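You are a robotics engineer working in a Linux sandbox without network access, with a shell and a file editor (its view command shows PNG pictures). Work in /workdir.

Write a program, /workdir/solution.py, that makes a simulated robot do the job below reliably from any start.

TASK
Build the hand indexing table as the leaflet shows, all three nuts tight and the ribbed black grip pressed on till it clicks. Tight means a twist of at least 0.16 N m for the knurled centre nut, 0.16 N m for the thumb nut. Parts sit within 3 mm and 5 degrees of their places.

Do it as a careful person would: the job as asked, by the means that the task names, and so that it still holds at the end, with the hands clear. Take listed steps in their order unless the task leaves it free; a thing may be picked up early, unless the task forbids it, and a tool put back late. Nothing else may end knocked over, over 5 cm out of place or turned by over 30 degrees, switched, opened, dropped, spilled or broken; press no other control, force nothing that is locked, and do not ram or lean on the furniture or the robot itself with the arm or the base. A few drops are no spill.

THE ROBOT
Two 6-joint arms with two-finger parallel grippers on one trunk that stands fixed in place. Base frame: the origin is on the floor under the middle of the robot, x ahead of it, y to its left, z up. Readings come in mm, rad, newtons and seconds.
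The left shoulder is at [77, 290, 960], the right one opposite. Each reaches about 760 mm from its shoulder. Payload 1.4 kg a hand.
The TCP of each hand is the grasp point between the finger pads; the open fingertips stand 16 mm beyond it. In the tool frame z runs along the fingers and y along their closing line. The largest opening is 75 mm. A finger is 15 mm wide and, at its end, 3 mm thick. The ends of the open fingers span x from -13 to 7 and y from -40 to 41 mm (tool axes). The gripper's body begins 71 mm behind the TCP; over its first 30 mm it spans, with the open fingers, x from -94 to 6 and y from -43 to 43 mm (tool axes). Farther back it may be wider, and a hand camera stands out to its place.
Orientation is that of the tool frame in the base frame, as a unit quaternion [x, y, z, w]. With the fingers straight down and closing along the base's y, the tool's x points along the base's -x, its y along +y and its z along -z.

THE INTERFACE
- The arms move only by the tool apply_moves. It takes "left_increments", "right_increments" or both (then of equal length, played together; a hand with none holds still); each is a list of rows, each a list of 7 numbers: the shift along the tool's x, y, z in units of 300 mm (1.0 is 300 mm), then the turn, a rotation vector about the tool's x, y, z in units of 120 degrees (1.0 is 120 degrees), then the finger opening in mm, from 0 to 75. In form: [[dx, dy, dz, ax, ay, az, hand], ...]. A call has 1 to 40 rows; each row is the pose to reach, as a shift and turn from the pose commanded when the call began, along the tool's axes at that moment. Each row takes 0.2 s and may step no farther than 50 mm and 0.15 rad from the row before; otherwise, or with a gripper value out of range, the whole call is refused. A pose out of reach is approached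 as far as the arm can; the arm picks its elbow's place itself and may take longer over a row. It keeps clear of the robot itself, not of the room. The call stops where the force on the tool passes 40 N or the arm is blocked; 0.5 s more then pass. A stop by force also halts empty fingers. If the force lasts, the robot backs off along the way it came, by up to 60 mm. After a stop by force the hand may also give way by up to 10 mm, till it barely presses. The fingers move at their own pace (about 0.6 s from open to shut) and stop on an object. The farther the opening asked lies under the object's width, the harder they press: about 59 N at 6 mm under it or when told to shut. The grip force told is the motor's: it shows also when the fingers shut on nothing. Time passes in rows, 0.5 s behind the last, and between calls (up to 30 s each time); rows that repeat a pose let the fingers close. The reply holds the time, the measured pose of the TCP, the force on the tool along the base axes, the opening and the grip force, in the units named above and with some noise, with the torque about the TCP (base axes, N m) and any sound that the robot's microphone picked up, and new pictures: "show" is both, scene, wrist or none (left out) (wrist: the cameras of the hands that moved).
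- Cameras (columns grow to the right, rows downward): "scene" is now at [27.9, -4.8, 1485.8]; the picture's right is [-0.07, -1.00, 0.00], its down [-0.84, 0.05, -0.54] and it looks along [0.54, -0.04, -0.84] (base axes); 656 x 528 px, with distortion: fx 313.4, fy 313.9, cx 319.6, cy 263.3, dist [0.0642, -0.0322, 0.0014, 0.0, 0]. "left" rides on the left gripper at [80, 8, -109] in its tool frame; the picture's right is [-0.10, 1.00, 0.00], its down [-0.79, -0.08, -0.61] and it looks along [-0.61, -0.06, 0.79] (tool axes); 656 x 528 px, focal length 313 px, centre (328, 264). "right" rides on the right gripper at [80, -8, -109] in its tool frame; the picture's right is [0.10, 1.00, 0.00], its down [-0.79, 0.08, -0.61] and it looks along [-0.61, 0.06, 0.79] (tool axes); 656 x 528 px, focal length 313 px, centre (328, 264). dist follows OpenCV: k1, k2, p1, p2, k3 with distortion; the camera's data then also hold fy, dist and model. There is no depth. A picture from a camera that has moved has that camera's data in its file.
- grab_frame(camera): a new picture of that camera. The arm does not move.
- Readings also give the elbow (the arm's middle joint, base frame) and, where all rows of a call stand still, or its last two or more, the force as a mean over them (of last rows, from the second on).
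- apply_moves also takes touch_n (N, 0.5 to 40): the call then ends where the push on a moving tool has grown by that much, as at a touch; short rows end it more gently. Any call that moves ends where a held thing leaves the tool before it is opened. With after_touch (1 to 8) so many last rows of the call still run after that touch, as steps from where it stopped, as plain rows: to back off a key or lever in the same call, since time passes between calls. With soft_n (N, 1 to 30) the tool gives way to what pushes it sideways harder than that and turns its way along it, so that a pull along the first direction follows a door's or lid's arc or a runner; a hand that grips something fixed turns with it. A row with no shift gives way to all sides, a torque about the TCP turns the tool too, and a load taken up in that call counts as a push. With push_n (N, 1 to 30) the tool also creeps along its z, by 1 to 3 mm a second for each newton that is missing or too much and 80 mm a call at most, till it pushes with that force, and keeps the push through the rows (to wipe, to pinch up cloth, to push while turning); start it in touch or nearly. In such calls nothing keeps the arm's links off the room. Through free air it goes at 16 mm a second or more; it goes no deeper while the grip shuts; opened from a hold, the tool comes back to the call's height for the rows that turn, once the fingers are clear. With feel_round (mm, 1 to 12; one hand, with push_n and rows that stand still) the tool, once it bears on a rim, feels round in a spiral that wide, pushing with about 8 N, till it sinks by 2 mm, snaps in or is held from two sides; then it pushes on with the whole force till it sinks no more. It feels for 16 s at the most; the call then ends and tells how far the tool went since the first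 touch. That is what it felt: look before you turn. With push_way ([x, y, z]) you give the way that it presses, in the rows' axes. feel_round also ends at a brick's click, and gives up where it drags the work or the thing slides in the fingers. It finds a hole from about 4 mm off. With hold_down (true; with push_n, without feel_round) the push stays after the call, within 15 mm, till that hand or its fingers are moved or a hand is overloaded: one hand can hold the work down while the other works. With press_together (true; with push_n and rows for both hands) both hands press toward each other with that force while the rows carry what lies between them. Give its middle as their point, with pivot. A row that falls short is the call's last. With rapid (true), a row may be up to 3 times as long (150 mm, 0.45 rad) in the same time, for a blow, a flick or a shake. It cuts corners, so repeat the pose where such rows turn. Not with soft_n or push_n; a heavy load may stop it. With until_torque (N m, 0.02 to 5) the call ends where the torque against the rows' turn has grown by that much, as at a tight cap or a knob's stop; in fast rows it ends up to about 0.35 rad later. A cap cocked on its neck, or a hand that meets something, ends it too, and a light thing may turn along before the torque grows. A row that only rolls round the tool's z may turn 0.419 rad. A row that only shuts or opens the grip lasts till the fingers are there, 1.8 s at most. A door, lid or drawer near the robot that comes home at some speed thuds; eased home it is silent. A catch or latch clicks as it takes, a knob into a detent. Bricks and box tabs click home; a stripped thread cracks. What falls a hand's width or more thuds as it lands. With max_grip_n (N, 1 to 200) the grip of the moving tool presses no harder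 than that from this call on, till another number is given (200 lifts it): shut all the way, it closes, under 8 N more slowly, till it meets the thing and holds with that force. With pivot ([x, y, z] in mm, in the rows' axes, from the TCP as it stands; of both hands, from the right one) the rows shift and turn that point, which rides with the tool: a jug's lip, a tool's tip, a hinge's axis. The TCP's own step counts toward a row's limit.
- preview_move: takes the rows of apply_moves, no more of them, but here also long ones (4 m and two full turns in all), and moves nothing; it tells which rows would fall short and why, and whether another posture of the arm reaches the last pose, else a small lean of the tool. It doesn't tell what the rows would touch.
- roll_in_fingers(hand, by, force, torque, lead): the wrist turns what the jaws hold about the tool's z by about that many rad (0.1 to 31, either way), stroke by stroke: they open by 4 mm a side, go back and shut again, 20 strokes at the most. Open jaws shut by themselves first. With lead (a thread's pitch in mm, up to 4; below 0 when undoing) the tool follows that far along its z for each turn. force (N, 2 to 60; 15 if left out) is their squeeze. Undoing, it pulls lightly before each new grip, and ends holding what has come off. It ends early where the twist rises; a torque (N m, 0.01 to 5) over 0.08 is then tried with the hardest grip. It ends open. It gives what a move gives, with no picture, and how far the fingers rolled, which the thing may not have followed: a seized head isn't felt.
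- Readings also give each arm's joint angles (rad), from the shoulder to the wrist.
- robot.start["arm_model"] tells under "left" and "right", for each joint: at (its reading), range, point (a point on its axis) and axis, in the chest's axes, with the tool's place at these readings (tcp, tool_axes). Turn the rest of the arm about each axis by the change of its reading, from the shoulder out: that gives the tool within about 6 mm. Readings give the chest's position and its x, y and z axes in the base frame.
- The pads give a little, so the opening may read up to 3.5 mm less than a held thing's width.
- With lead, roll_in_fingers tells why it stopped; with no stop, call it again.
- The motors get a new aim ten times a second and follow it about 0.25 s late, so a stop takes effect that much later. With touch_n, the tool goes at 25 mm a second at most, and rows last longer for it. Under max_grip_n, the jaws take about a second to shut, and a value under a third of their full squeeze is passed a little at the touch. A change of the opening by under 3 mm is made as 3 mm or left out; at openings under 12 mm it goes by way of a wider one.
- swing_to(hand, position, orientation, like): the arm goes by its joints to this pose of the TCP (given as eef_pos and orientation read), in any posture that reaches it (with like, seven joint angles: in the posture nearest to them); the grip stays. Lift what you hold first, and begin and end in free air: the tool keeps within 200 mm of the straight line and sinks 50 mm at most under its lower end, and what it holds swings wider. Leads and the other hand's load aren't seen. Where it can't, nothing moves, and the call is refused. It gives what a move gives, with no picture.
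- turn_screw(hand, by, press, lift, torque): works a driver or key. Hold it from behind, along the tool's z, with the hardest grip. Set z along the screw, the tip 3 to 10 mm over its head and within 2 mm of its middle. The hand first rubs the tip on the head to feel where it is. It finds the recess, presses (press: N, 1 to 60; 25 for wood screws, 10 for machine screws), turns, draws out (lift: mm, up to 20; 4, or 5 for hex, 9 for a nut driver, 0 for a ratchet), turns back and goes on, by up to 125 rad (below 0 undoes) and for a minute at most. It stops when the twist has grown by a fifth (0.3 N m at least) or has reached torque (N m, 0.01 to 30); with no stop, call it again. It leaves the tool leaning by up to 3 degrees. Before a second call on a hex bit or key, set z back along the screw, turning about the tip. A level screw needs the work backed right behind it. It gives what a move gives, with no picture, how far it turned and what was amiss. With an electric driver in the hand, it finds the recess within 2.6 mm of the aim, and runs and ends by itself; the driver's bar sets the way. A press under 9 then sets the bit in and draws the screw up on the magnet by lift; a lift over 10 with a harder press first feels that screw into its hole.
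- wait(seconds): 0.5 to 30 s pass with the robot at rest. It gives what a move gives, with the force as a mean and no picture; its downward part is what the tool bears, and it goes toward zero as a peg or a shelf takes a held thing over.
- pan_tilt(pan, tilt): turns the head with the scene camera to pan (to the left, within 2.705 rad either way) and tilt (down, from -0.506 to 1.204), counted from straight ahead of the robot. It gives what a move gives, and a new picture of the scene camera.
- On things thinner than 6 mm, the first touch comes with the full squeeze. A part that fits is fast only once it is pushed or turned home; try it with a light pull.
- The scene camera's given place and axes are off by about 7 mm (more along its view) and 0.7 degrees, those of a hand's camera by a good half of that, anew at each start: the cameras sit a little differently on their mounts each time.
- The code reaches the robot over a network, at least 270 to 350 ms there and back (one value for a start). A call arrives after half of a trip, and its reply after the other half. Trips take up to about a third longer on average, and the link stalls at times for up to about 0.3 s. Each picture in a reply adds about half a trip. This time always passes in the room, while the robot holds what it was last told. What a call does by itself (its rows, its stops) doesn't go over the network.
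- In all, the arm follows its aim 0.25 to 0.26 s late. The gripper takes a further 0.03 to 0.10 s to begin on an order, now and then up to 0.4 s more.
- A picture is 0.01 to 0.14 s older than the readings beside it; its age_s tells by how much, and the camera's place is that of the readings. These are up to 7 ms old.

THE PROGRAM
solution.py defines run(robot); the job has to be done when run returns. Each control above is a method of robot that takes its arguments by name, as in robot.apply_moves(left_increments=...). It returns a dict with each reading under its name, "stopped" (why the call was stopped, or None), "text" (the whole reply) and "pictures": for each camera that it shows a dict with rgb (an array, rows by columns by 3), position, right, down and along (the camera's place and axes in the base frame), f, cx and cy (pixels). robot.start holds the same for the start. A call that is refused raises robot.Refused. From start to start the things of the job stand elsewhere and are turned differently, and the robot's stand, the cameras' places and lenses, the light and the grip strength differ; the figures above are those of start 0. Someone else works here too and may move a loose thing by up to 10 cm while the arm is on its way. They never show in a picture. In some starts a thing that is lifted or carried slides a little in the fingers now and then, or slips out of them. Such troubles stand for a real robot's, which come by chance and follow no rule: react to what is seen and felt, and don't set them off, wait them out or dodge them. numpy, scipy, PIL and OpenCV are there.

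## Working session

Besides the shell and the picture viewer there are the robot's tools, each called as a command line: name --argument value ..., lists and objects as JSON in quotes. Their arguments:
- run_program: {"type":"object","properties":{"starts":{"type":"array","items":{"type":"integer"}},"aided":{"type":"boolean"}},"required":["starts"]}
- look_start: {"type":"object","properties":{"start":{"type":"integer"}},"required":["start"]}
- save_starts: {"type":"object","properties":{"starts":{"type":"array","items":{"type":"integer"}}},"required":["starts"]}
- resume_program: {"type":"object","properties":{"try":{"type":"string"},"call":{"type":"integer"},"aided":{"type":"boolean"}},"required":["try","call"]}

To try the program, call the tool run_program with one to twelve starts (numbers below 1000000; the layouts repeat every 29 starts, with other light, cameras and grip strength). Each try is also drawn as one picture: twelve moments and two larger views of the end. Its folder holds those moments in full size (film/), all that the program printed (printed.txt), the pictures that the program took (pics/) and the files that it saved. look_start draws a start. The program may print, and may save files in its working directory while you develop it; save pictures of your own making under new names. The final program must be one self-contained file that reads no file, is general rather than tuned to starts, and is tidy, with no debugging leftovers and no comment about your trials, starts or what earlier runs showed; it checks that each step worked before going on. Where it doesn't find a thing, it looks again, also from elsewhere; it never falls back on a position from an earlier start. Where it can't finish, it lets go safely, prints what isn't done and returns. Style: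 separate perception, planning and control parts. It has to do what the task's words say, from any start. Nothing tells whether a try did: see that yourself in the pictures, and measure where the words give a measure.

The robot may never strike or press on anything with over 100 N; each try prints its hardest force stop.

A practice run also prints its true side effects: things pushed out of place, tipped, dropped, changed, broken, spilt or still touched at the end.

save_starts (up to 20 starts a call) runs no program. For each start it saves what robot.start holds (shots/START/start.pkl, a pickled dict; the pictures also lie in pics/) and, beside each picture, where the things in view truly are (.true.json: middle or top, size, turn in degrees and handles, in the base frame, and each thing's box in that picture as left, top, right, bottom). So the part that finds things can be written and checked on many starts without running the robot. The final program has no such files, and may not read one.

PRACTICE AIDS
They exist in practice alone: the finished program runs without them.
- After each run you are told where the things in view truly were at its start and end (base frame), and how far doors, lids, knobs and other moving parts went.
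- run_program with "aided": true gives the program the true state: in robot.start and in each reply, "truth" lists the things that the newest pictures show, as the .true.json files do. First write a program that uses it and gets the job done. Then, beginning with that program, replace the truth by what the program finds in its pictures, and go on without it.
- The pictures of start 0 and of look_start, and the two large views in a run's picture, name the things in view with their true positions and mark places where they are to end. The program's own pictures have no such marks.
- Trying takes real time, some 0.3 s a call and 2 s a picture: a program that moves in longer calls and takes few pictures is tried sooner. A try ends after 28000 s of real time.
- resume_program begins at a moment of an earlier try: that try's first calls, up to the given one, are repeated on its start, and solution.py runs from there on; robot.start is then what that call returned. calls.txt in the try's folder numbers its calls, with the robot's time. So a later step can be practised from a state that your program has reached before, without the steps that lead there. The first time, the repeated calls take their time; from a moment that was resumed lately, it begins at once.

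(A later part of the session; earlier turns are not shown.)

```bash
cd /workdir && grep -h "FOUND" runs/0[34]*/log.txt | sed 's/ *FOUND//' | awk '{for(i=1;i<=NF;i++) if($i ~ /^0\.[0-9][0-9]$/){print $i, $0; break}}' | sort | head -40 | cut -c1-150
```

```text
0.21 [1100] hand grip 0.21 [444.  44. 795.] down [-0. -0. -1.] perched tilt 117
0.21 [912] hand grip 0.21 [447.  28. 790.] down [-0. -0. -1.] perched tilt 79
0.22 [1275] hand grip 0.22 [448.  41. 796.] down [-0. -0. -1.] perched tilt 133
0.23 [736] hand grip 0.23 [446.  36. 801.] down [-0. -0. -1.] perched tilt 113
0.35 [271] worm shaft 0.35 [ 593. -239.  760.] down [-0. -0. -1.] perched tilt 82
0.40 [246] half shell 0.40 [357.  93. 753.] down [1. 0. 0.]  tilt 6
0.41 [215] half shell 0.41 [ 408. -355.  748.] down [0. 0. 1.]  tilt 2
0.41 [309] worm shaft 0.41 [ 296. -232.  750.] down [-0. -0. -1.]  tilt 149
0.42 [200] thrust bearing 0.42 [299.  70. 748.] down [-0. -0. -1.]  tilt 3
0.42 [230] half shell 0.42 [ 550. -157.  748.] down [0. 0. 1.]  tilt 3
0.44 [414] half shell 0.44 [289.  14. 748.] down [0. 0. 1.]  tilt 1
0.44 [530] hand grip 0.44 [ 475. -101.  756.] down [0. 1. 0.] perched tilt 15
0.44 [544] hand grip 0.44 [601. 316. 760.] down [-0. -0. -1.]  tilt 67
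0.45 [194] half shell 0.45 [355.  33. 753.] down [1. 0. 0.]  tilt 179
0.45 [325] half shell 0.45 [288.  13. 748.] down [0. 0. 1.]  tilt 1
0.45 [495] half shell 0.45 [289.  14. 748.] down [0. 0. 1.]  tilt 1
0.46 [203] half shell 0.46 [367. -20. 751.] down [0. 1. 0.]  tilt 0
0.46 [264] half shell 0.46 [359.  95. 751.] down [0. 1. 0.]  tilt 1
0.46 [432] hand grip 0.46 [583. 283. 761.] down [-0. -0. -1.] perched tilt 137
0.46 [505] hand grip 0.46 [593. -79. 760.] down [-0. -0. -1.]  tilt 6
0.46 [545] half shell 0.46 [314. 178. 753.] down [1. 0. 0.]  tilt 0
0.47 [155] half shell 0.47 [ 618. -201.  751.] down [0. 1. 0.]  tilt 3
0.47 [286] half shell 0.47 [352.  40. 751.] down [0. 1. 0.]  tilt 1
0.47 [410] hand grip 0.47 [579. 270. 766.] down [-0. -0. -1.] perched tilt 45
0.47 [662] hand grip 0.47 [ 459. -188.  754.] down [0. 1. 0.] perched tilt 3
0.48 [172] half shell 0.48 [367. 228. 751.] down [0. 1. 0.]  tilt 0
0.48 [180] half shell 0.48 [375. -57. 748.] down [0. 0. 1.]  tilt 1
0.48 [211] half shell 0.48 [367. -19. 751.] down [0. 1. 0.]  tilt 1
0.48 [409] hand grip 0.48 [ 432. -373.  751.] down [0. 1. 0.]  tilt 4
0.48 [471] thumb nut 0.48 [379.  -1. 752.] down [1. 0. 0.]  tilt 1
0.49 [227] half shell 0.49 [375.   2. 753.] down [1. 0. 0.]  tilt 1
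0.50 [354] thumb nut 0.50 [377.  73. 747.] down [0. 0. 1.]  tilt 1
0.50 [402] hand grip 0.50 [579. 306. 773.] down [-0. -0. -1.] perched tilt 39
0.50 [523] half shell 0.50 [289.  20. 748.] down [0. 0. 1.]  tilt 0
0.50 [66] half shell 0.50 [638. -46. 751.] down [0. 1. 0.]  tilt 2
0.51 [173] half shell 0.51 [444.  90. 753.] down [1. 0. 0.]  tilt 1
0.51 [502] thumb nut 0.51 [375.  -9. 752.] down [1. 0. 0.]  tilt 164
0.51 [572] half shell 0.51 [426. 288. 751.] down [0. 1. 0.]  tilt 179
0.51 [583] thumb nut 0.51 [311.  12. 752.] down [1. 0. 0.]  tilt 11
0.52 [166] half shell 0.52 [ 468. -309.  748.] down [-0. -0. -1.]  tilt 1
```

run_program --starts '[158,159,160,161,162,163,164,165,166,167,168,169]'

```text
start 158: the program ran to its end; ended at 1679 s after 602 calls; force stops 0; side effects: none; picture: runs/045_start158/film.png
truly, at the start (base frame, mm): thrust bearing middle [265.0, 181.0, 748.0], turned 143.0 degrees; worm wheel middle [331.0, 325.0, 755.0], turned -144.0 degrees; slotted face plate middle [476.0, 326.0, 753.0], turned -154.0 degrees; worm shaft middle [509.0, -112.0, 760.0], turned 2.0 degrees; half shell middle [243.0, -66.0, 748.0], turned -25.0 degrees; saddle clamp middle [287.0, 21.0, 748.0], turned 65.0 degrees; half shell middle [227.0, -171.0, 748.0], turned 50.0 degrees; saddle clamp middle [404.0, -166.0, 748.0], turned -61.0 degrees; thumb nut middle [315.0, 105.0, 747.0], turned 71.0 degrees; thumb nut middle [347.0, 158.0, 747.0], turned 170.0 degrees; knurled centre nut middle [571.0, 73.0, 747.0], turned -96.0 degrees; ribbed hand grip middle [332.0, -188.0, 764.0], turned -118.0 degrees; knob holder middle [332.0, -188.0, 744.0], turned -118.0 degrees; worm holder middle [509.0, -102.0, 751.0], turned -90.0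 degrees; sample gear middle [355.0, -338.0, 749.0], turned -90.0 degrees; brown sample mailer left inner wall middle [350.0, -437.0, 741.0], turned to 0.0 degrees (shut 90.0, open 0.0)
truly, at the end (base frame, mm): slotted face plate middle [455.0, 123.0, 814.0], turned -180.0 degrees; worm shaft middle [411.0, 114.0, 777.0], turned 180.0 degrees; half shell middle [411.0, 167.0, 769.0], turned 90.0 degrees; saddle clamp middle [411.0, 79.0, 785.0], turned 90.0 degrees; half shell middle [411.0, 79.0, 769.0], turned -90.0 degrees; saddle clamp middle [411.0, 167.0, 785.0], turned -90.0 degrees; thumb nut middle [394.0, 167.0, 800.0], turned -150.0 degrees; thumb nut middle [394.0, 79.0, 800.0], turned -23.0 degrees; knurled centre nut middle [455.0, 123.0, 834.0], turned -154.0 degrees; ribbed hand grip middle [411.0, 51.0, 777.0], turned 0.0 degrees; brown sample mailer left front ear middle [265.0, -513.0, 741.0], turned to -0.0 degrees (shut 90.0, open 0.0); brown sample mailer left inner wall middle [350.0, -437.0, 741.0], turned to 0.0 degrees (shut 90.0, open 0.0); brown sample mailer left wall top middle [350.0, -470.0, 741.0], turned to 0.0 degrees (shut 90.0, open 0.0); sample gear middle [355.0, -338.0, 749.0], turned -90.0 degrees; brown sample mailer left outer wall middle [350.0, -504.0, 741.0], turned to -0.0 degrees (shut 90.0, open 0.0); brown sample mailer left back ear middle [436.0, -513.0, 741.0], turned to 0.0 degrees (shut 90.0, open 0.0)
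truly, parts that move: brown sample mailer left inner wall turns from 90 (shut) to 0 (open) degrees: 0 at the start, 0 to 0 on the way, 0 at the end; brown sample mailer left front ear turns from 90 (shut) to 0 (open) degrees: -0 at the start, -0 to -0 on the way, -0 at the end; brown sample mailer left wall top turns from 90 (shut) to 0 (open) degrees: 0 at the start, 0 to 0 on the way, 0 at the end; brown sample mailer left outer wall turns from 90 (shut) to 0 (open) degrees: -0 at the start, -0 to -0 on the way, -0 at the end; brown sample mailer left back ear turns from 90 (shut) to 0 (open) degrees: 0 at the start, 0 to 0 on the way, 0 at the end
thrust bearing: the left arm stopped: stopped in row 6 (left hand): the held thing left the tool; the commanded pose is now the measured one
thumb nut: tight, it withstands 0.33 N m
thumb nut: the left arm stopped: stopped in row 1 (left hand): the held thing left the tool; the commanded pose is now the measured one
thumb nut: tight, it withstands 0.30 N m
hand grip: it has clicked on
centre nut: tight, it withstands 0.29 N m
The table is built.

start 159: the program ran to its end; ended at 1609 s after 609 calls; force stops 0; side effects: none; picture: runs/045_start159/film.png
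truly, at the start (base frame, mm): thrust bearing middle [283.0, 230.0, 748.0], turned -64.0 degrees; worm wheel middle [316.0, -5.0, 755.0], turned -97.0 degrees; slotted face plate middle [448.0, 263.0, 753.0], turned -167.0 degrees; worm shaft middle [489.0, -110.0, 760.0], turned 2.0 degrees; half shell middle [410.0, -315.0, 748.0], turned -70.0 degrees; saddle clamp middle [381.0, -164.0, 748.0], turned -11.0 degrees; half shell middle [398.0, -246.0, 748.0], turned -37.0 degrees; saddle clamp middle [297.0, -186.0, 748.0], turned 26.0 degrees; thumb nut middle [560.0, -86.0, 747.0], turned -156.0 degrees; thumb nut middle [511.0, -290.0, 747.0], turned -1.0 degrees; knurled centre nut middle [451.0, 130.0, 747.0], turned 54.0 degrees; ribbed hand grip middle [582.0, -301.0, 764.0], turned -76.0 degrees; worm holder middle [489.0, -100.0, 751.0], turned -91.0 degrees; sample gear middle [405.0, -438.0, 749.0], turned -90.0 degrees; knob holder middle [582.0, -301.0, 744.0], turned -76.0 degrees; brown sample mailer left inner wall middle [400.0, -537.0, 741.0], turned to 0.0 degrees (shut 90.0, open 0.0)
truly, at the end (base frame, mm): worm wheel middle [505.0, 23.0, 786.0], turned 39.0 degrees; slotted face plate middle [505.0, 23.0, 814.0], turned -90.0 degrees; worm shaft middle [461.0, 14.0, 777.0], turned 0.0 degrees; half shell middle [462.0, -21.0, 769.0], turned -90.0 degrees; saddle clamp middle [461.0, -21.0, 785.0], turned 90.0 degrees; half shell middle [461.0, 67.0, 769.0], turned -90.0 degrees; saddle clamp middle [461.0, 67.0, 785.0], turned 90.0 degrees; thumb nut middle [444.0, 67.0, 800.0], turned -3.0 degrees; thumb nut middle [444.0, -21.0, 800.0], turned 177.0 degrees; knurled centre nut middle [505.0, 23.0, 834.0], turned 19.0 degrees;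 ribbed hand grip middle [462.0, -49.0, 777.0], turned 0.0 degrees; sample gear middle [405.0, -438.0, 749.0], turned -90.0 degrees; brown sample mailer left inner wall middle [400.0, -537.0, 741.0], turned to 0.0 degrees (shut 90.0, open 0.0); brown sample mailer left front ear middle [314.0, -613.0, 741.0], turned to -0.0 degrees (shut 90.0, open 0.0); brown sample mailer left wall top middle [400.0, -570.0, 741.0], turned to 0.0 degrees (shut 90.0, open 0.0); brown sample mailer left outer wall middle [400.0, -604.0, 741.0], turned to -0.0 degrees (shut 90.0, open 0.0)
truly, parts that move: brown sample mailer left inner wall turns from 90 (shut) to 0 (open) degrees: 0 at the start, 0 to 0 on the way, 0 at the end; brown sample mailer left front ear turns from 90 (shut) to 0 (open) degrees: -0 at the start, -0 to -0 on the way, -0 at the end; brown sample mailer left wall top turns from 90 (shut) to 0 (open) degrees: 0 at the start, 0 to 0 on the way, 0 at the end; brown sample mailer left outer wall turns from 90 (shut) to 0 (open) degrees: -0 at the start, -0 to -0 on the way, -0 at the end
thumb nut: tight, it withstands 0.27 N m
thumb nut: tight, it withstands 0.30 N m
hand grip: it has clicked on
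centre nut: tight, it withstands 0.28 N m
The table is built.

start 160: the program ran to its end; ended at 1451 s after 516 calls; force stops 0; side effects: none; picture: runs/045_start160/film.png
truly, at the start (base frame, mm): thrust bearing middle [560.0, 56.0, 748.0], turned -112.0 degrees; worm wheel middle [359.0, 160.0, 755.0], turned -124.0 degrees; slotted face plate middle [541.0, 359.0, 753.0], turned 91.0 degrees; worm shaft middle [415.0, -97.0, 760.0], turned 23.0 degrees; half shell middle [234.0, 171.0, 748.0], turned -161.0 degrees; saddle clamp middle [493.0, -51.0, 748.0], turned -115.0 degrees; half shell middle [463.0, 162.0, 748.0], turned 56.0 degrees; saddle clamp middle [302.0, -73.0, 748.0], turned 18.0 degrees; thumb nut middle [295.0, 61.0, 747.0], turned -165.0 degrees; thumb nut middle [622.0, -259.0, 747.0], turned -131.0 degrees; knurled centre nut middle [478.0, 228.0, 747.0], turned 98.0 degrees; ribbed hand grip middle [308.0, -165.0, 764.0], turned -65.0 degrees; knob holder middle [308.0, -166.0, 744.0], turned -65.0 degrees; worm holder middle [412.0, -87.0, 751.0], turned -70.0 degrees; sample gear middle [355.0, -388.0, 749.0], turned -90.0 degrees; brown sample mailer left inner wall middle [350.0, -487.0, 741.0], turned to 0.0 degrees (shut 90.0, open 0.0)
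truly, at the end (base frame, mm): thrust bearing middle [455.0, 73.0, 762.0], turned -99.0 degrees; worm wheel middle [455.0, 73.0, 786.0], turned -41.0 degrees; slotted face plate middle [455.0, 73.0, 814.0], turned 90.0 degrees; worm shaft middle [411.0, 64.0, 777.0], turned 180.0 degrees; half shell middle [411.0, 29.0, 769.0], turned 90.0 degrees; saddle clamp middle [411.0, 117.0, 785.0], turned -90.0 degrees; half shell middle [411.0, 117.0, 769.0], turned 90.0 degrees; saddle clamp middle [411.0, 29.0, 785.0], turned -90.0 degrees; thumb nut middle [394.0, 117.0, 800.0], turned -29.0 degrees; thumb nut middle [394.0, 29.0, 800.0], turned 28.0 degrees; knurled centre nut middle [455.0, 73.0, 834.0], turned 4.0 degrees; ribbed hand grip middle [411.0, 1.0, 777.0], turned 0.0 degrees; sample gear middle [355.0, -388.0, 749.0], turned -90.0 degrees; brown sample mailer left inner wall middle [350.0, -487.0, 741.0], turned to 0.0 degrees (shut 90.0, open 0.0); brown sample mailer left wall top middle [350.0, -520.0, 741.0], turned to 0.0 degrees (shut 90.0, open 0.0); brown sample mailer left front ear middle [264.0, -563.0, 741.0], turned to -0.0 degrees (shut 90.0, open 0.0)
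truly, parts that move: brown sample mailer left inner wall turns from 90 (shut) to 0 (open) degrees: 0 at the start, 0 to 0 on the way, 0 at the end; brown sample mailer left wall top turns from 90 (shut) to 0 (open) degrees: 0 at the start, 0 to 0 on the way, 0 at the end; brown sample mailer left front ear turns from 90 (shut) to 0 (open) degrees: -0 at the start, -0 to -0 on the way, -0 at the end; brown sample mailer left outer wall turns from 90 (shut) to 0 (open) degrees: -0 at the start, -0 to -0 on the way, -0 at the end; brown sample mailer left lid wing turns from 90 (shut) to 0 (open) degrees: 0 at the start, 0 to 0 on the way, 0 at the end
thumb nut: tight, it withstands 0.36 N m
thumb nut: tight, it withstands 0.35 N m
hand grip: it has clicked on
centre nut: tight, it withstands 0.27 N m
The table is built.

start 161: the program ran to its end; ended at 1427 s after 500 calls; force stops 0; side effects: none; picture: runs/045_start161/film.png
truly, at the start (base frame, mm): thrust bearing middle [602.0, 110.0, 748.0], turned -173.0 degrees; worm wheel middle [547.0, 349.0, 755.0], turned 30.0 degrees; slotted face plate middle [457.0, 223.0, 753.0], turned -21.0 degrees; worm shaft middle [569.0, -128.0, 760.0], turned 8.0 degrees; half shell middle [345.0, 133.0, 748.0], turned 179.0 degrees; saddle clamp middle [539.0, -15.0, 748.0], turned 129.0 degrees; half shell middle [268.0, -119.0, 748.0], turned 2.0 degrees; saddle clamp middle [455.0, -316.0, 748.0], turned -126.0 degrees; thumb nut middle [393.0, 53.0, 747.0], turned 100.0 degrees; thumb nut middle [340.0, -41.0, 747.0], turned -40.0 degrees; knurled centre nut middle [336.0, 41.0, 747.0], turned -4.0 degrees; ribbed hand grip middle [399.0, -214.0, 764.0], turned -116.0 degrees; knob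 holder middle [399.0, -215.0, 744.0], turned -116.0 degrees; worm holder middle [568.0, -118.0, 751.0], turned -84.0 degrees; sample gear middle [405.0, -388.0, 749.0], turned -90.0 degrees
truly, at the end (base frame, mm): thrust bearing middle [505.0, 73.0, 762.0], turned 178.0 degrees; worm wheel middle [505.0, 73.0, 786.0], turned 0.0 degrees; slotted face plate middle [505.0, 73.0, 814.0], turned 180.0 degrees; worm shaft middle [461.0, 64.0, 777.0], turned 0.0 degrees; half shell middle [461.0, 117.0, 769.0], turned -90.0 degrees; saddle clamp middle [461.0, 117.0, 785.0], turned 90.0 degrees; half shell middle [461.0, 29.0, 769.0], turned 90.0 degrees; saddle clamp middle [462.0, 29.0, 785.0], turned -90.0 degrees; thumb nut middle [444.0, 117.0, 800.0], turned -130.0 degrees; thumb nut middle [444.0, 29.0, 800.0], turned 53.0 degrees; knurled centre nut middle [505.0, 73.0, 834.0], turned -77.0 degrees; ribbed hand grip middle [461.0, 1.0, 777.0], turned 0.0 degrees; sample gear middle [405.0, -388.0, 749.0], turned -90.0 degrees; brown sample mailer left front ear middle [314.0, -563.0, 741.0], turned to -0.0 degrees (shut 90.0, open 0.0); brown sample mailer left inner wall middle [400.0, -487.0, 741.0], turned to 0.0 degrees (shut 90.0, open 0.0); brown sample mailer left wall top middle [400.0, -520.0, 741.0], turned to 0.0 degrees (shut 90.0, open 0.0)
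truly, parts that move: brown sample mailer left front ear turns from 90 (shut) to 0 (open) degrees: -0 at the start, -0 to -0 on the way, -0 at the end; brown sample mailer left inner wall turns from 90 (shut) to 0 (open) degrees: 0 at the start, 0 to 0 on the way, 0 at the end; brown sample mailer left wall top turns from 90 (shut) to 0 (open) degrees: 0 at the start, 0 to 0 on the way, 0 at the end; brown sample mailer left outer wall turns from 90 (shut) to 0 (open) degrees: -0 at the start, -0 to -0 on the way, -0 at the end
thumb nut: it doesn't lie as it did a moment ago
thumb nut: tight, it withstands 0.32 N m
thumb nut: tight, it withstands 0.30 N m
hand grip: it has clicked on
centre nut: tight, it withstands 0.34 N m
The table is built.

start 162: the program ran to its end; ended at 1809 s after 619 calls; force stops 0; side effects: none; picture: runs/045_start162/film.png
truly, at the start (base frame, mm): thrust bearing middle [449.0, 108.0, 748.0], turned 26.0 degrees; worm wheel middle [307.0, 206.0, 755.0], turned -14.0 degrees; slotted face plate middle [436.0, 309.0, 753.0], turned -122.0 degrees; worm shaft middle [505.0, -152.0, 760.0], turned -15.0 degrees; half shell middle [428.0, -123.0, 748.0], turned -119.0 degrees; saddle clamp middle [306.0, -306.0, 748.0], turned 19.0 degrees; half shell middle [225.0, 30.0, 748.0], turned -153.0 degrees; saddle clamp middle [439.0, -290.0, 748.0], turned -49.0 degrees; thumb nut middle [299.0, 23.0, 747.0], turned -62.0 degrees; thumb nut middle [240.0, -60.0, 747.0], turned -111.0 degrees; knurled centre nut middle [365.0, 98.0, 747.0], turned 123.0 degrees; ribbed hand grip middle [541.0, -263.0, 764.0], turned -93.0 degrees; worm holder middle [508.0, -143.0, 751.0], turned -108.0 degrees; knob holder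 middle [540.0, -264.0, 744.0], turned -93.0 degrees; sample gear middle [355.0, -438.0, 749.0], turned -90.0 degrees; hand table leaflet middle [667.0, 112.0, 873.0], turned -92.0 degrees
truly, at the end (base frame, mm): thrust bearing middle [455.0, 23.0, 762.0], turned 162.0 degrees; worm wheel middle [455.0, 23.0, 786.0], turned -135.0 degrees; slotted face plate middle [455.0, 23.0, 814.0], turned 90.0 degrees; worm shaft middle [411.0, 14.0, 777.0], turned 180.0 degrees; half shell middle [411.0, -21.0, 769.0], turned 90.0 degrees; saddle clamp middle [411.0, 67.0, 785.0], turned 90.0 degrees; half shell middle [411.0, 67.0, 769.0], turned 90.0 degrees; saddle clamp middle [412.0, -21.0, 785.0], turned 90.0 degrees; thumb nut middle [394.0, 67.0, 800.0], turned 83.0 degrees; thumb nut middle [394.0, -21.0, 800.0], turned -36.0 degrees; knurled centre nut middle [455.0, 23.0, 834.0], turned 53.0 degrees; ribbed hand grip middle [411.0, -49.0, 777.0], turned 0.0 degrees; sample gear middle [355.0, -438.0, 749.0], turned -90.0 degrees; brown sample mailer left inner wall middle [350.0, -537.0, 741.0], turned to 0.0 degrees (shut 90.0, open 0.0); brown sample mailer left wall top middle [350.0, -570.0, 741.0], turned to 0.0 degrees (shut 90.0, open 0.0); brown sample mailer left front ear middle [264.0, -613.0, 741.0], turned to -0.0 degrees (shut 90.0, open 0.0)
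truly, parts that move: brown sample mailer left inner wall turns from 90 (shut) to 0 (open) degrees: 0 at the start, 0 to 0 on the way, 0 at the end; brown sample mailer left wall top turns from 90 (shut) to 0 (open) degrees: 0 at the start, 0 to 0 on the way, 0 at the end; brown sample mailer left outer wall turns from 90 (shut) to 0 (open) degrees: -0 at the start, -0 to -0 on the way, -0 at the end; brown sample mailer left front ear turns from 90 (shut) to 0 (open) degrees: -0 at the start, -0 to -0 on the way, -0 at the end
worm wheel: it isn't seen in the fingers
half shell: the right arm stopped: stopped in row 8 (right hand): the held thing left the tool; the commanded pose is now the measured one
thumb nut: tight, it withstands 0.38 N m
thumb nut: tight, it withstands 0.29 N m
hand grip: it has clicked on
centre nut: tight, it withstands 0.31 N m
The table is built.

start 163: the program ran to its end; ended at 1564 s after 543 calls; force stops 0; side effects: none; picture: runs/045_start163/film.png
truly, at the start (base frame, mm): thrust bearing middle [356.0, 104.0, 748.0], turned 73.0 degrees; worm wheel middle [338.0, 238.0, 755.0], turned -157.0 degrees; slotted face plate middle [578.0, 327.0, 753.0], turned -173.0 degrees; worm shaft middle [452.0, -168.0, 760.0], turned -7.0 degrees; half shell middle [601.0, -112.0, 748.0], turned -158.0 degrees; saddle clamp middle [395.0, -98.0, 748.0], turned -18.0 degrees; half shell middle [477.0, 115.0, 748.0], turned -148.0 degrees; saddle clamp middle [466.0, -47.0, 748.0], turned -97.0 degrees; thumb nut middle [291.0, -105.0, 747.0], turned 30.0 degrees; thumb nut middle [530.0, -49.0, 747.0], turned 26.0 degrees; knurled centre nut middle [555.0, 193.0, 747.0], turned 14.0 degrees; ribbed hand grip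 middle [455.0, -293.0, 764.0], turned -105.0 degrees; worm holder middle [453.0, -158.0, 751.0], turned -100.0 degrees; knob holder middle [455.0, -294.0, 744.0], turned -105.0 degrees; sample gear middle [405.0, -438.0, 749.0], turned -90.0 degrees
truly, at the end (base frame, mm): worm wheel middle [505.0, 23.0, 786.0], turned -69.0 degrees; slotted face plate middle [505.0, 23.0, 814.0], turned -180.0 degrees; worm shaft middle [461.0, 14.0, 777.0], turned 0.0 degrees; half shell middle [461.0, -21.0, 769.0], turned 90.0 degrees; saddle clamp middle [462.0, -21.0, 785.0], turned 90.0 degrees; half shell middle [461.0, 67.0, 769.0], turned -90.0 degrees; saddle clamp middle [461.0, 67.0, 785.0], turned -90.0 degrees; thumb nut middle [444.0, -21.0, 800.0], turned 155.0 degrees; thumb nut middle [444.0, 67.0, 800.0], turned 112.0 degrees; knurled centre nut middle [505.0, 23.0, 834.0], turned -96.0 degrees; ribbed hand grip middle [461.0, -49.0, 777.0], turned 0.0 degrees; sample gear middle [405.0, -438.0, 749.0], turned -90.0 degrees; brown sample mailer left inner wall middle [400.0, -537.0, 741.0], turned to 0.0 degrees (shut 90.0, open 0.0); brown sample mailer left front ear middle [315.0, -613.0, 741.0], turned to -0.0 degrees (shut 90.0, open 0.0); brown sample mailer left wall top middle [400.0, -570.0, 741.0], turned to 0.0 degrees (shut 90.0, open 0.0); brown sample mailer left outer wall middle [400.0, -604.0, 741.0], turned to -0.0 degrees (shut 90.0, open 0.0)
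truly, parts that move: brown sample mailer left inner wall turns from 90 (shut) to 0 (open) degrees: 0 at the start, 0 to 0 on the way, 0 at the end; brown sample mailer left front ear turns from 90 (shut) to 0 (open) degrees: -0 at the start, -0 to -0 on the way, -0 at the end; brown sample mailer left wall top turns from 90 (shut) to 0 (open) degrees: 0 at the start, 0 to 0 on the way, 0 at the end; brown sample mailer left outer wall turns from 90 (shut) to 0 (open) degrees: -0 at the start, -0 to -0 on the way, -0 at the end
thumb nut: tight, it withstands 0.28 N m
thumb nut: tight, it withstands 0.26 N m
hand grip: it has clicked on
centre nut: tight, it withstands 0.37 N m
The table is built.

start 164: the program ran to its end; ended at 1554 s after 560 calls; force stops 0; side effects: none; picture: runs/045_start164/film.png
truly, at the start (base frame, mm): thrust bearing middle [422.0, 201.0, 748.0], turned 161.0 degrees; worm wheel middle [349.0, 111.0, 755.0], turned 89.0 degrees; slotted face plate middle [339.0, 324.0, 753.0], turned 27.0 degrees; worm shaft middle [580.0, -77.0, 760.0], turned 3.0 degrees; half shell middle [461.0, -355.0, 748.0], turned -36.0 degrees; saddle clamp middle [354.0, -8.0, 748.0], turned -172.0 degrees; half shell middle [357.0, -129.0, 748.0], turned 64.0 degrees; saddle clamp middle [594.0, -222.0, 748.0], turned 151.0 degrees; thumb nut middle [476.0, -58.0, 747.0], turned -72.0 degrees; thumb nut middle [283.0, -50.0, 747.0], turned -111.0 degrees; knurled centre nut middle [242.0, 171.0, 747.0], turned -134.0 degrees; ribbed hand grip middle [436.0, -234.0, 764.0], turned -123.0 degrees; knob holder middle [436.0, -235.0, 744.0], turned -123.0 degrees; worm holder middle [580.0, -67.0, 751.0], turned -89.0 degrees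; sample gear middle [355.0, -438.0, 749.0], turned -90.0 degrees
truly, at the end (base frame, mm): thrust bearing middle [455.0, 23.0, 762.0], turned -28.0 degrees; worm wheel middle [455.0, 23.0, 786.0], turned -21.0 degrees; slotted face plate middle [455.0, 23.0, 814.0], turned -90.0 degrees; worm shaft middle [411.0, 14.0, 777.0], turned 180.0 degrees; half shell middle [411.0, -21.0, 769.0], turned -90.0 degrees; saddle clamp middle [411.0, -21.0, 785.0], turned 90.0 degrees; half shell middle [411.0, 67.0, 769.0], turned 90.0 degrees; saddle clamp middle [411.0, 67.0, 785.0], turned -90.0 degrees; thumb nut middle [394.0, -21.0, 800.0], turned 165.0 degrees; thumb nut middle [394.0, 67.0, 800.0], turned 72.0 degrees; knurled centre nut middle [455.0, 23.0, 834.0], turned -172.0 degrees; ribbed hand grip middle [411.0, -49.0, 777.0], turned 0.0 degrees; sample gear middle [355.0, -438.0, 749.0], turned -90.0 degrees; brown sample mailer left inner wall middle [350.0, -537.0, 741.0], turned to 0.0 degrees (shut 90.0, open 0.0); brown sample mailer left wall top middle [350.0, -570.0, 741.0], turned to 0.0 degrees (shut 90.0, open 0.0); brown sample mailer left front ear middle [264.0, -613.0, 741.0], turned to -0.0 degrees (shut 90.0, open 0.0)
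truly, parts that move: brown sample mailer left inner wall turns from 90 (shut) to 0 (open) degrees: 0 at the start, 0 to 0 on the way, 0 at the end; brown sample mailer left back ear turns from 90 (shut) to 0 (open) degrees: 0 at the start, 0 to 0 on the way, 0 at the end; brown sample mailer left wall top turns from 90 (shut) to 0 (open) degrees: 0 at the start, 0 to 0 on the way, 0 at the end; brown sample mailer left front ear turns from 90 (shut) to 0 (open) degrees: -0 at the start, -0 to -0 on the way, -0 at the end; brown sample mailer left outer wall turns from 90 (shut) to 0 (open) degrees: -0 at the start, -0 to -0 on the way, -0 at the end
thumb nut: it doesn't lie as it did a moment ago
thumb nut: tight, it withstands 0.31 N m
thumb nut: tight, it withstands 0.27 N m
hand grip: it has clicked on
centre nut: tight, it withstands 0.29 N m
The table is built.

start 165: the program ran to its end; ended at 1514 s after 550 calls; force stops 0; side effects: none; picture: runs/045_start165/film.png
truly, at the start (base frame, mm): thrust bearing middle [365.0, 280.0, 748.0], turned -2.0 degrees; worm wheel middle [563.0, 178.0, 755.0], turned 18.0 degrees; slotted face plate middle [325.0, 62.0, 753.0], turned -98.0 degrees; worm shaft middle [496.0, -55.0, 760.0], turned 12.0 degrees; half shell middle [465.0, -235.0, 748.0], turned -153.0 degrees; saddle clamp middle [485.0, 196.0, 748.0], turned 160.0 degrees; half shell middle [388.0, -236.0, 748.0], turned -148.0 degrees; saddle clamp middle [409.0, -81.0, 748.0], turned 107.0 degrees; thumb nut middle [584.0, -149.0, 747.0], turned -110.0 degrees; thumb nut middle [410.0, -167.0, 747.0], turned 81.0 degrees; knurled centre nut middle [382.0, 163.0, 747.0], turned 65.0 degrees; ribbed hand grip middle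 [531.0, -231.0, 764.0], turned -103.0 degrees; brown sample mailer left front ear middle [315.0, -563.0, 741.0], turned to -0.0 degrees (shut 90.0, open 0.0); brown sample mailer left inner wall middle [400.0, -487.0, 741.0], turned to 0.0 degrees (shut 90.0, open 0.0); brown sample mailer left wall top middle [400.0, -520.0, 741.0], turned to 0.0 degrees (shut 90.0, open 0.0); brown sample mailer left outer wall middle [400.0, -554.0, 741.0], turned to -0.0 degrees (shut 90.0, open 0.0)
truly, at the end (base frame, mm): thrust bearing middle [505.0, 73.0, 762.0], turned -70.0 degrees; worm wheel middle [505.0, 73.0, 786.0], turned 1.0 degrees; slotted face plate middle [505.0, 73.0, 814.0], turned 180.0 degrees; worm shaft middle [461.0, 64.0, 777.0], turned 180.0 degrees; half shell middle [461.0, 117.0, 769.0], turned -90.0 degrees; saddle clamp middle [461.0, 29.0, 785.0], turned 90.0 degrees; half shell middle [461.0, 29.0, 769.0], turned -90.0 degrees; saddle clamp middle [461.0, 117.0, 785.0], turned 90.0 degrees; thumb nut middle [444.0, 117.0, 800.0], turned 51.0 degrees; thumb nut middle [444.0, 29.0, 800.0], turned -134.0 degrees; knurled centre nut middle [505.0, 73.0, 834.0], turned -27.0 degrees; ribbed hand grip middle [461.0, 1.0, 777.0], turned 0.0 degrees; sample gear middle [405.0, -388.0, 749.0], turned -90.0 degrees; brown sample mailer left front ear middle [315.0, -563.0, 741.0], turned to -0.0 degrees (shut 90.0, open 0.0); brown sample mailer left inner wall middle [400.0, -487.0, 741.0], turned to 0.0 degrees (shut 90.0, open 0.0); brown sample mailer left wall top middle [400.0, -520.0, 741.0], turned to 0.0 degrees (shut 90.0, open 0.0)
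truly, parts that move: brown sample mailer left front ear turns from 90 (shut) to 0 (open) degrees: -0 at the start, -0 to -0 on the way, -0 at the end; brown sample mailer left inner wall turns from 90 (shut) to 0 (open) degrees: 0 at the start, 0 to 0 on the way, 0 at the end; brown sample mailer left wall top turns from 90 (shut) to 0 (open) degrees: 0 at the start, 0 to 0 on the way, 0 at the end; brown sample mailer left outer wall turns from 90 (shut) to 0 (open) degrees: -0 at the start, -0 to -0 on the way, -0 at the end
thumb nut: tight, it withstands 0.26 N m
thumb nut: tight, it withstands 0.35 N m
hand grip: it has clicked on
centre nut: tight, it withstands 0.27 N m
The table is built.

start 166: the program ran to its end; ended at 1560 s after 558 calls; force stops 0; side effects: none; picture: runs/045_start166/film.png
truly, at the start (base frame, mm): thrust bearing middle [426.0, -3.0, 748.0], turned -106.0 degrees; worm wheel middle [533.0, 345.0, 755.0], turned 118.0 degrees; slotted face plate middle [304.0, 206.0, 753.0], turned 144.0 degrees; worm shaft middle [494.0, -32.0, 760.0], turned 7.0 degrees; half shell middle [349.0, 0.0, 748.0], turned -58.0 degrees; saddle clamp middle [324.0, -213.0, 748.0], turned -101.0 degrees; half shell middle [316.0, 105.0, 748.0], turned 127.0 degrees; saddle clamp middle [620.0, -17.0, 748.0], turned 103.0 degrees; thumb nut middle [342.0, -114.0, 747.0], turned 118.0 degrees; thumb nut middle [532.0, -243.0, 747.0], turned 20.0 degrees; knurled centre nut middle [618.0, 117.0, 747.0], turned -10.0 degrees; ribbed hand grip middle [592.0, -182.0, 764.0], turned -98.0 degrees; worm holder middle [494.0, -22.0, 751.0], turned -86.0 degrees; sample gear middle [405.0, -338.0, 749.0], turned -90.0 degrees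; knob holder middle [591.0, -183.0, 744.0], turned -98.0 degrees; brown sample mailer left inner wall middle [400.0, -437.0, 741.0], turned to 0.0 degrees (shut 90.0, open 0.0)
truly, at the end (base frame, mm): thrust bearing middle [505.0, 123.0, 762.0], turned -81.0 degrees; worm wheel middle [505.0, 123.0, 786.0], turned 100.0 degrees; slotted face plate middle [505.0, 123.0, 814.0], turned 0.0 degrees; worm shaft middle [461.0, 114.0, 777.0], turned -180.0 degrees; half shell middle [462.0, 79.0, 769.0], turned -90.0 degrees; saddle clamp middle [461.0, 79.0, 785.0], turned -90.0 degrees; half shell middle [461.0, 167.0, 769.0], turned 90.0 degrees; saddle clamp middle [462.0, 167.0, 785.0], turned -90.0 degrees; thumb nut middle [444.0, 167.0, 800.0], turned 17.0 degrees; thumb nut middle [444.0, 79.0, 800.0], turned -173.0 degrees; knurled centre nut middle [505.0, 123.0, 834.0], turned -49.0 degrees; ribbed hand grip middle [461.0, 51.0, 777.0], turned 0.0 degrees; brown sample mailer left front ear middle [315.0, -513.0, 741.0], turned to -0.0 degrees (shut 90.0, open 0.0); brown sample mailer left inner wall middle [400.0, -437.0, 741.0], turned to 0.0 degrees (shut 90.0, open 0.0); brown sample mailer left wall top middle [400.0, -470.0, 741.0], turned to 0.0 degrees (shut 90.0, open 0.0); brown sample mailer left outer wall middle [400.0, -504.0, 741.0], turned to -0.0 degrees (shut 90.0, open 0.0)
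truly, parts that move: brown sample mailer left inner wall turns from 90 (shut) to 0 (open) degrees: 0 at the start, 0 to 0 on the way, 0 at the end; brown sample mailer left front ear turns from 90 (shut) to 0 (open) degrees: -0 at the start, -0 to -0 on the way, -0 at the end; brown sample mailer left wall top turns from 90 (shut) to 0 (open) degrees: 0 at the start, 0 to 0 on the way, 0 at the end; brown sample mailer left outer wall turns from 90 (shut) to 0 (open) degrees: -0 at the start, -0 to -0 on the way, -0 at the end
thumb nut: tight, it withstands 0.31 N m
thumb nut: tight, it withstands 0.30 N m
hand grip: it doesn't lie as it did a moment ago
hand grip: it has clicked on
centre nut: tight, it withstands 0.30 N m
The table is built.

start 167: the program ran to its end; ended at 1737 s after 583 calls; force stops 0; side effects: none; picture: runs/045_start167/film.png
truly, at the start (base frame, mm): thrust bearing middle [513.0, -78.0, 748.0], turned 91.0 degrees; worm wheel middle [519.0, 321.0, 755.0], turned 16.0 degrees; slotted face plate middle [374.0, 320.0, 753.0], turned -109.0 degrees; worm shaft middle [715.0, -61.0, 760.0], turned -4.0 degrees; half shell middle [437.0, 71.0, 748.0], turned 125.0 degrees; saddle clamp middle [388.0, 147.0, 748.0], turned -146.0 degrees; half shell middle [459.0, 141.0, 748.0], turned -30.0 degrees; saddle clamp middle [325.0, 162.0, 748.0], turned 161.0 degrees; thumb nut middle [358.0, -162.0, 747.0], turned -4.0 degrees; thumb nut middle [430.0, -224.0, 747.0], turned 138.0 degrees; knurled centre nut middle [494.0, 232.0, 747.0], turned -55.0 degrees; ribbed hand grip middle [594.0, -53.0, 764.0], turned -55.0 degrees; sample gear middle [455.0, -338.0, 749.0], turned -90.0 degrees; knob holder middle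 [595.0, -54.0, 744.0], turned -55.0 degrees; brown sample mailer left inner wall middle [450.0, -437.0, 741.0], turned to 0.0 degrees (shut 90.0, open 0.0)
truly, at the end (base frame, mm): worm wheel middle [555.0, 123.0, 786.0], turned -51.0 degrees; slotted face plate middle [555.0, 123.0, 814.0], turned 90.0 degrees; worm shaft middle [512.0, 114.0, 777.0], turned 0.0 degrees; half shell middle [511.0, 79.0, 769.0], turned -90.0 degrees; saddle clamp middle [511.0, 79.0, 785.0], turned 90.0 degrees; half shell middle [512.0, 167.0, 769.0], turned -90.0 degrees; saddle clamp middle [511.0, 167.0, 785.0], turned -89.0 degrees; thumb nut middle [494.0, 167.0, 800.0], turned 162.0 degrees; thumb nut middle [494.0, 79.0, 800.0], turned -70.0 degrees; knurled centre nut middle [555.0, 123.0, 834.0], turned -153.0 degrees; ribbed hand grip middle [511.0, 51.0, 777.0], turned 0.0 degrees; brown sample mailer left front ear middle [365.0, -513.0, 741.0], turned to -0.0 degrees (shut 90.0, open 0.0); brown sample mailer left inner wall middle [450.0, -437.0, 741.0], turned to 0.0 degrees (shut 90.0, open 0.0); brown sample mailer left wall top middle [450.0, -470.0, 741.0], turned to 0.0 degrees (shut 90.0, open 0.0); sample gear middle [455.0, -338.0, 749.0], turned -90.0 degrees; brown sample mailer left outer wall middle [450.0, -504.0, 741.0], turned to -0.0 degrees (shut 90.0, open 0.0)
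truly, parts that move: brown sample mailer left inner wall turns from 90 (shut) to 0 (open) degrees: 0 at the start, 0 to 0 on the way, 0 at the end; brown sample mailer left front ear turns from 90 (shut) to 0 (open) degrees: -0 at the start, -0 to -0 on the way, -0 at the end; brown sample mailer left wall top turns from 90 (shut) to 0 (open) degrees: 0 at the start, 0 to 0 on the way, 0 at the end; brown sample mailer left outer wall turns from 90 (shut) to 0 (open) degrees: -0 at the start, -0 to -0 on the way, -0 at the end
half shell: the left arm stopped: stopped in row 7 (left hand): the held thing left the tool; the commanded pose is now the measured one
thumb nut: tight, it withstands 0.27 N m
thumb nut: tight, it withstands 0.27 N m
hand grip: it has clicked on
centre nut: tight, it withstands 0.35 N m
The table is built.

start 168: the program ran to its end; ended at 1724 s after 626 calls; force stops 0; side effects: none; picture: runs/045_start168/film.png
truly, at the start (base frame, mm): thrust bearing middle [345.0, 180.0, 748.0], turned 143.0 degrees; worm wheel middle [396.0, 285.0, 755.0], turned -106.0 degrees; slotted face plate middle [597.0, 163.0, 753.0], turned 135.0 degrees; worm shaft middle [568.0, -113.0, 760.0], turned -32.0 degrees; half shell middle [470.0, 110.0, 748.0], turned -105.0 degrees; saddle clamp middle [446.0, 9.0, 748.0], turned 76.0 degrees; half shell middle [446.0, -162.0, 748.0], turned -155.0 degrees; saddle clamp middle [448.0, -58.0, 748.0], turned 113.0 degrees; thumb nut middle [476.0, -241.0, 747.0], turned -159.0 degrees; thumb nut middle [488.0, 156.0, 747.0], turned -108.0 degrees; knurled centre nut middle [382.0, -16.0, 747.0], turned 25.0 degrees; ribbed hand grip middle [572.0, -291.0, 764.0], turned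 -120.0 degrees; sample gear middle [455.0, -438.0, 749.0], turned -90.0 degrees; brown sample mailer left front ear middle [365.0, -613.0, 741.0], turned to -0.0 degrees (shut 90.0, open 0.0); brown sample mailer left inner wall middle [450.0, -537.0, 741.0], turned to 0.0 degrees (shut 90.0, open 0.0); brown sample mailer left wall top middle [450.0, -570.0, 741.0], turned to 0.0 degrees (shut 90.0, open 0.0)
truly, at the end (base frame, mm): thrust bearing middle [555.0, 23.0, 762.0], turned 141.0 degrees; worm wheel middle [555.0, 23.0, 786.0], turned -135.0 degrees; slotted face plate middle [555.0, 23.0, 814.0], turned 90.0 degrees; worm shaft middle [511.0, 14.0, 777.0], turned 180.0 degrees; half shell middle [511.0, 67.0, 769.0], turned -90.0 degrees; saddle clamp middle [511.0, 67.0, 785.0], turned 90.0 degrees; half shell middle [511.0, -21.0, 769.0], turned -90.0 degrees; saddle clamp middle [511.0, -21.0, 785.0], turned 90.0 degrees; thumb nut middle [494.0, -21.0, 800.0], turned -6.0 degrees; thumb nut middle [494.0, 67.0, 800.0], turned 0.0 degrees; knurled centre nut middle [555.0, 23.0, 834.0], turned -49.0 degrees; ribbed hand grip middle [511.0, -49.0, 777.0], turned 0.0 degrees; sample gear middle [455.0, -438.0, 749.0], turned -90.0 degrees; brown sample mailer left front ear middle [365.0, -613.0, 741.0], turned to -0.0 degrees (shut 90.0, open 0.0); brown sample mailer left inner wall middle [450.0, -537.0, 741.0], turned to 0.0 degrees (shut 90.0, open 0.0); brown sample mailer left wall top middle [450.0, -570.0, 741.0], turned to 0.0 degrees (shut 90.0, open 0.0)
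truly, parts that move: brown sample mailer left front ear turns from 90 (shut) to 0 (open) degrees: -0 at the start, -0 to -0 on the way, -0 at the end; brown sample mailer left inner wall turns from 90 (shut) to 0 (open) degrees: 0 at the start, 0 to 0 on the way, 0 at the end; brown sample mailer left wall top turns from 90 (shut) to 0 (open) degrees: 0 at the start, 0 to 0 on the way, 0 at the end
half shell: the left arm stopped: stopped in row 6 (left hand): the held thing left the tool; the commanded pose is now the measured one
thumb nut: tight, it withstands 0.30 N m
thumb nut: tight, it withstands 0.29 N m
hand grip: it has clicked on
centre nut: tight, it withstands 0.30 N m
The table is built.

start 169: the program ran to its end; ended at 4213 s after 1657 calls; force stops 0; side effects: none; picture: runs/045_start169/film.png
truly, at the start (base frame, mm): thrust bearing middle [480.0, 239.0, 748.0], turned -41.0 degrees; worm wheel middle [316.0, 364.0, 755.0], turned -29.0 degrees; slotted face plate middle [362.0, 96.0, 753.0], turned 139.0 degrees; worm shaft middle [548.0, -59.0, 760.0], turned -2.0 degrees; half shell middle [511.0, -191.0, 748.0], turned 27.0 degrees; saddle clamp middle [624.0, 8.0, 748.0], turned -173.0 degrees; half shell middle [607.0, 149.0, 748.0], turned -67.0 degrees; saddle clamp middle [487.0, -67.0, 748.0], turned 30.0 degrees; thumb nut middle [288.0, -37.0, 747.0], turned 170.0 degrees; thumb nut middle [312.0, -148.0, 747.0], turned -133.0 degrees; knurled centre nut middle [409.0, 316.0, 747.0], turned 155.0 degrees; ribbed hand grip middle [383.0, -42.0, 764.0], turned -126.0 degrees; brown sample mailer left front ear middle [315.0, -513.0, 741.0], turned to -0.0 degrees (shut 90.0, open 0.0); brown sample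 mailer left inner wall middle [400.0, -437.0, 741.0], turned to 0.0 degrees (shut 90.0, open 0.0); brown sample mailer left wall top middle [400.0, -470.0, 741.0], turned to 0.0 degrees (shut 90.0, open 0.0); sample gear middle [405.0, -338.0, 749.0], turned -90.0 degrees
truly, at the end (base frame, mm): thrust bearing middle [505.0, 123.0, 762.0], turned 118.0 degrees; worm wheel middle [505.0, 123.0, 786.0], turned -150.0 degrees; slotted face plate middle [505.0, 123.0, 814.0], turned 90.0 degrees; worm shaft middle [461.0, 114.0, 777.0], turned 180.0 degrees; half shell middle [461.0, 79.0, 769.0], turned 90.0 degrees; saddle clamp middle [461.0, 167.0, 785.0], turned 90.0 degrees; half shell middle [462.0, 167.0, 769.0], turned -90.0 degrees; saddle clamp middle [461.0, 68.0, 785.0], turned 93.0 degrees; thumb nut middle [444.0, 167.0, 800.0], turned -21.0 degrees; thumb nut middle [444.0, 79.0, 800.0], turned 130.0 degrees; knurled centre nut middle [505.0, 123.0, 834.0], turned 79.0 degrees; ribbed hand grip middle [461.0, 49.0, 776.0], turned 0.0 degrees; brown sample mailer left front ear middle [315.0, -513.0, 741.0], turned to -0.0 degrees (shut 90.0, open 0.0); brown sample mailer left inner wall middle [400.0, -437.0, 741.0], turned to 0.0 degrees (shut 90.0, open 0.0); brown sample mailer left wall top middle [400.0, -470.0, 741.0], turned to 0.0 degrees (shut 90.0, open 0.0); sample gear middle [405.0, -338.0, 749.0], turned -90.0 degrees
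truly, parts that move: brown sample mailer left front ear turns from 90 (shut) to 0 (open) degrees: -0 at the start, -0 to -0 on the way, -0 at the end; brown sample mailer left inner wall turns from 90 (shut) to 0 (open) degrees: 0 at the start, 0 to 0 on the way, 0 at the end; brown sample mailer left wall top turns from 90 (shut) to 0 (open) degrees: 0 at the start, 0 to 0 on the way, 0 at the end; brown sample mailer left outer wall turns from 90 (shut) to 0 (open) degrees: -0 at the start, -0 to -0 on the way, -0 at the end
half shell: the right arm doesn't reach that far
half shell: there is no free way for the right arm
half shell: there is no free way for the right arm
half shell: it stays 6 mm short of its seat
half shell: it stays 5 mm short of its seat
half shell: it stays 3 mm short of its seat
half shell: it stays 3 mm short of its seat
half shell: the right arm doesn't reach that far
half shell: it stays 3 mm short of its seat
saddle clamp: the right arm doesn't reach that far
saddle clamp: it stays 20 mm short of its seat
saddle clamp: it stays 20 mm short of its seat
saddle clamp: it stays 20 mm short of its seat
saddle clamp: it stays 20 mm short of its seat
thumb nut: tight, it withstands 0.35 N m
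thumb nut: tight, it withstands 0.26 N m
hand grip: it isn't seen on its seat
hand grip: it doesn't click on
hand grip: it isn't seen on its seat
hand grip: it doesn't click on
hand grip: it isn't seen on its seat
hand grip: it isn't seen on its seat
hand grip: it doesn't click on
hand grip: it doesn't click on
hand grip: it isn't seen on its seat
centre nut: tight, it withstands 0.29 N m
The table is built.
```

View /workdir/runs/045_start169/film.png

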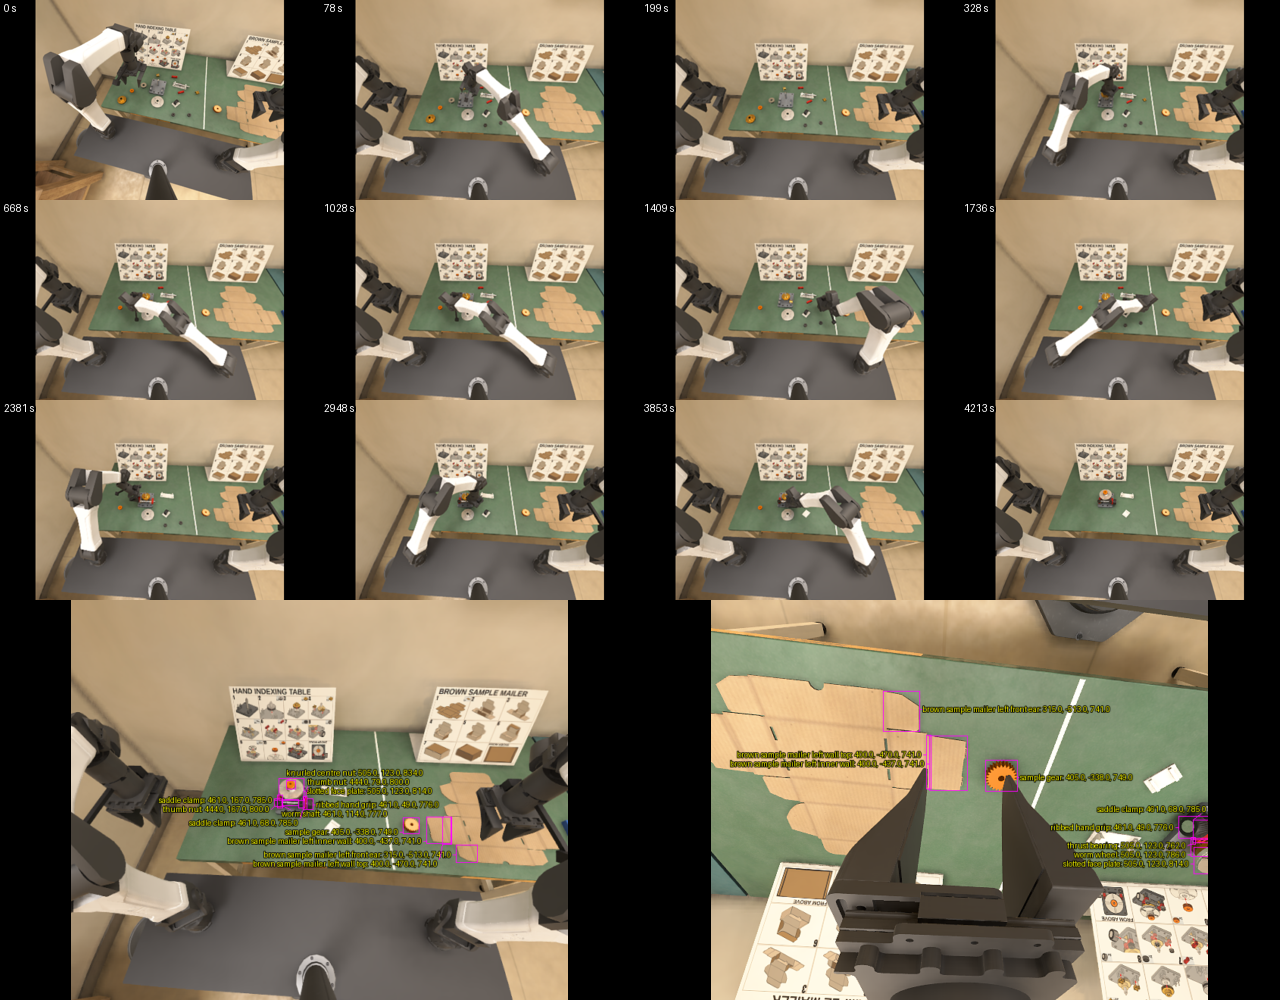

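```bash
cd /workdir; cp -r src src_bak_2150; cp solution.py solution_045.py; ls runs/045_start169; ls runs/045_start169/pics | wc -l; cat cl.py; cat pq.py; head -5 runs/045_start169/calls.txt | cut -c1-300
```

```text
calls.txt
film
film.png
pics
printed.txt
solution.py
1224
# cl.py run lo hi side: the calls and readings
from dv import *
run,lo,hi,side=sys.argv[1],int(sys.argv[2]),int(sys.argv[3]),sys.argv[4]
F,R=fits(run);calls=[c for c in R if c[0]!='preview_move'];n0=int(open(f'runs/{run}/calls.txt').read().split('\n')[-2].split()[0])-len(calls)
for k,(n,a,r) in enumerate(calls):
    if lo<=n0+k+1<=hi and side+'_eef_pos' in r:
        rows=a.get(side+'_increments',[[0]*7]);print(n0+k+1,len(rows),(np.array(rows[-1])*[300,300,300,120,120,120,1]).round(1),{x:y for x,y in a.items() if 'incre' not in x},r[side+'_eef_pos'],'F',r[side+'_wrist_force'],r[side+'_wrist_torque'],'w',r[side+'_gripper_width'],r[side+'_grasp_force'],(r['stopped'] or '')[:20])
# pq.py run n1,n2,... : raw pictures by file number
import sys,glob,cv2,numpy as np
run=sys.argv[1];fs={int(f.split('/')[-1][:3]):f for f in glob.glob(f'runs/{run}/pics/*.png')}
a=sys.argv[2]
ns=[int(x) for x in a.split(',')] if ',' in a else [n for n in sorted(fs) if int(a)<=n<=int(sys.argv[3])]
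ims=[]
for n in ns:
    n=min(fs,key=lambda k:abs(k-n));im=cv2.imread(fs[n]);cv2.putText(im,fs[n].split('/')[-1],(5,25),0,.9,(0,0,255),2);ims.append(im)
k=len(ims);cols=1 if k==1 else 2 if k<=4 else 3 if k<=9 else 4;w=min(656,1400//cols);h=w*528//656
ims=[cv2.resize(i,(w,h),interpolation=cv2.INTER_AREA) for i in ims]+[np.zeros((h,w,3),np.uint8)]*(-k%cols)
cv2.imwrite('m.png',np.vstack([np.hstack(ims[i:i+cols]) for i in range(0,len(ims),cols)]));print(ns)
1 2.8 s apply_moves
2 4.5 s apply_moves
3 5.9 s pan_tilt
4 30.2 s apply_moves
5 30.6 s grab_frame
```

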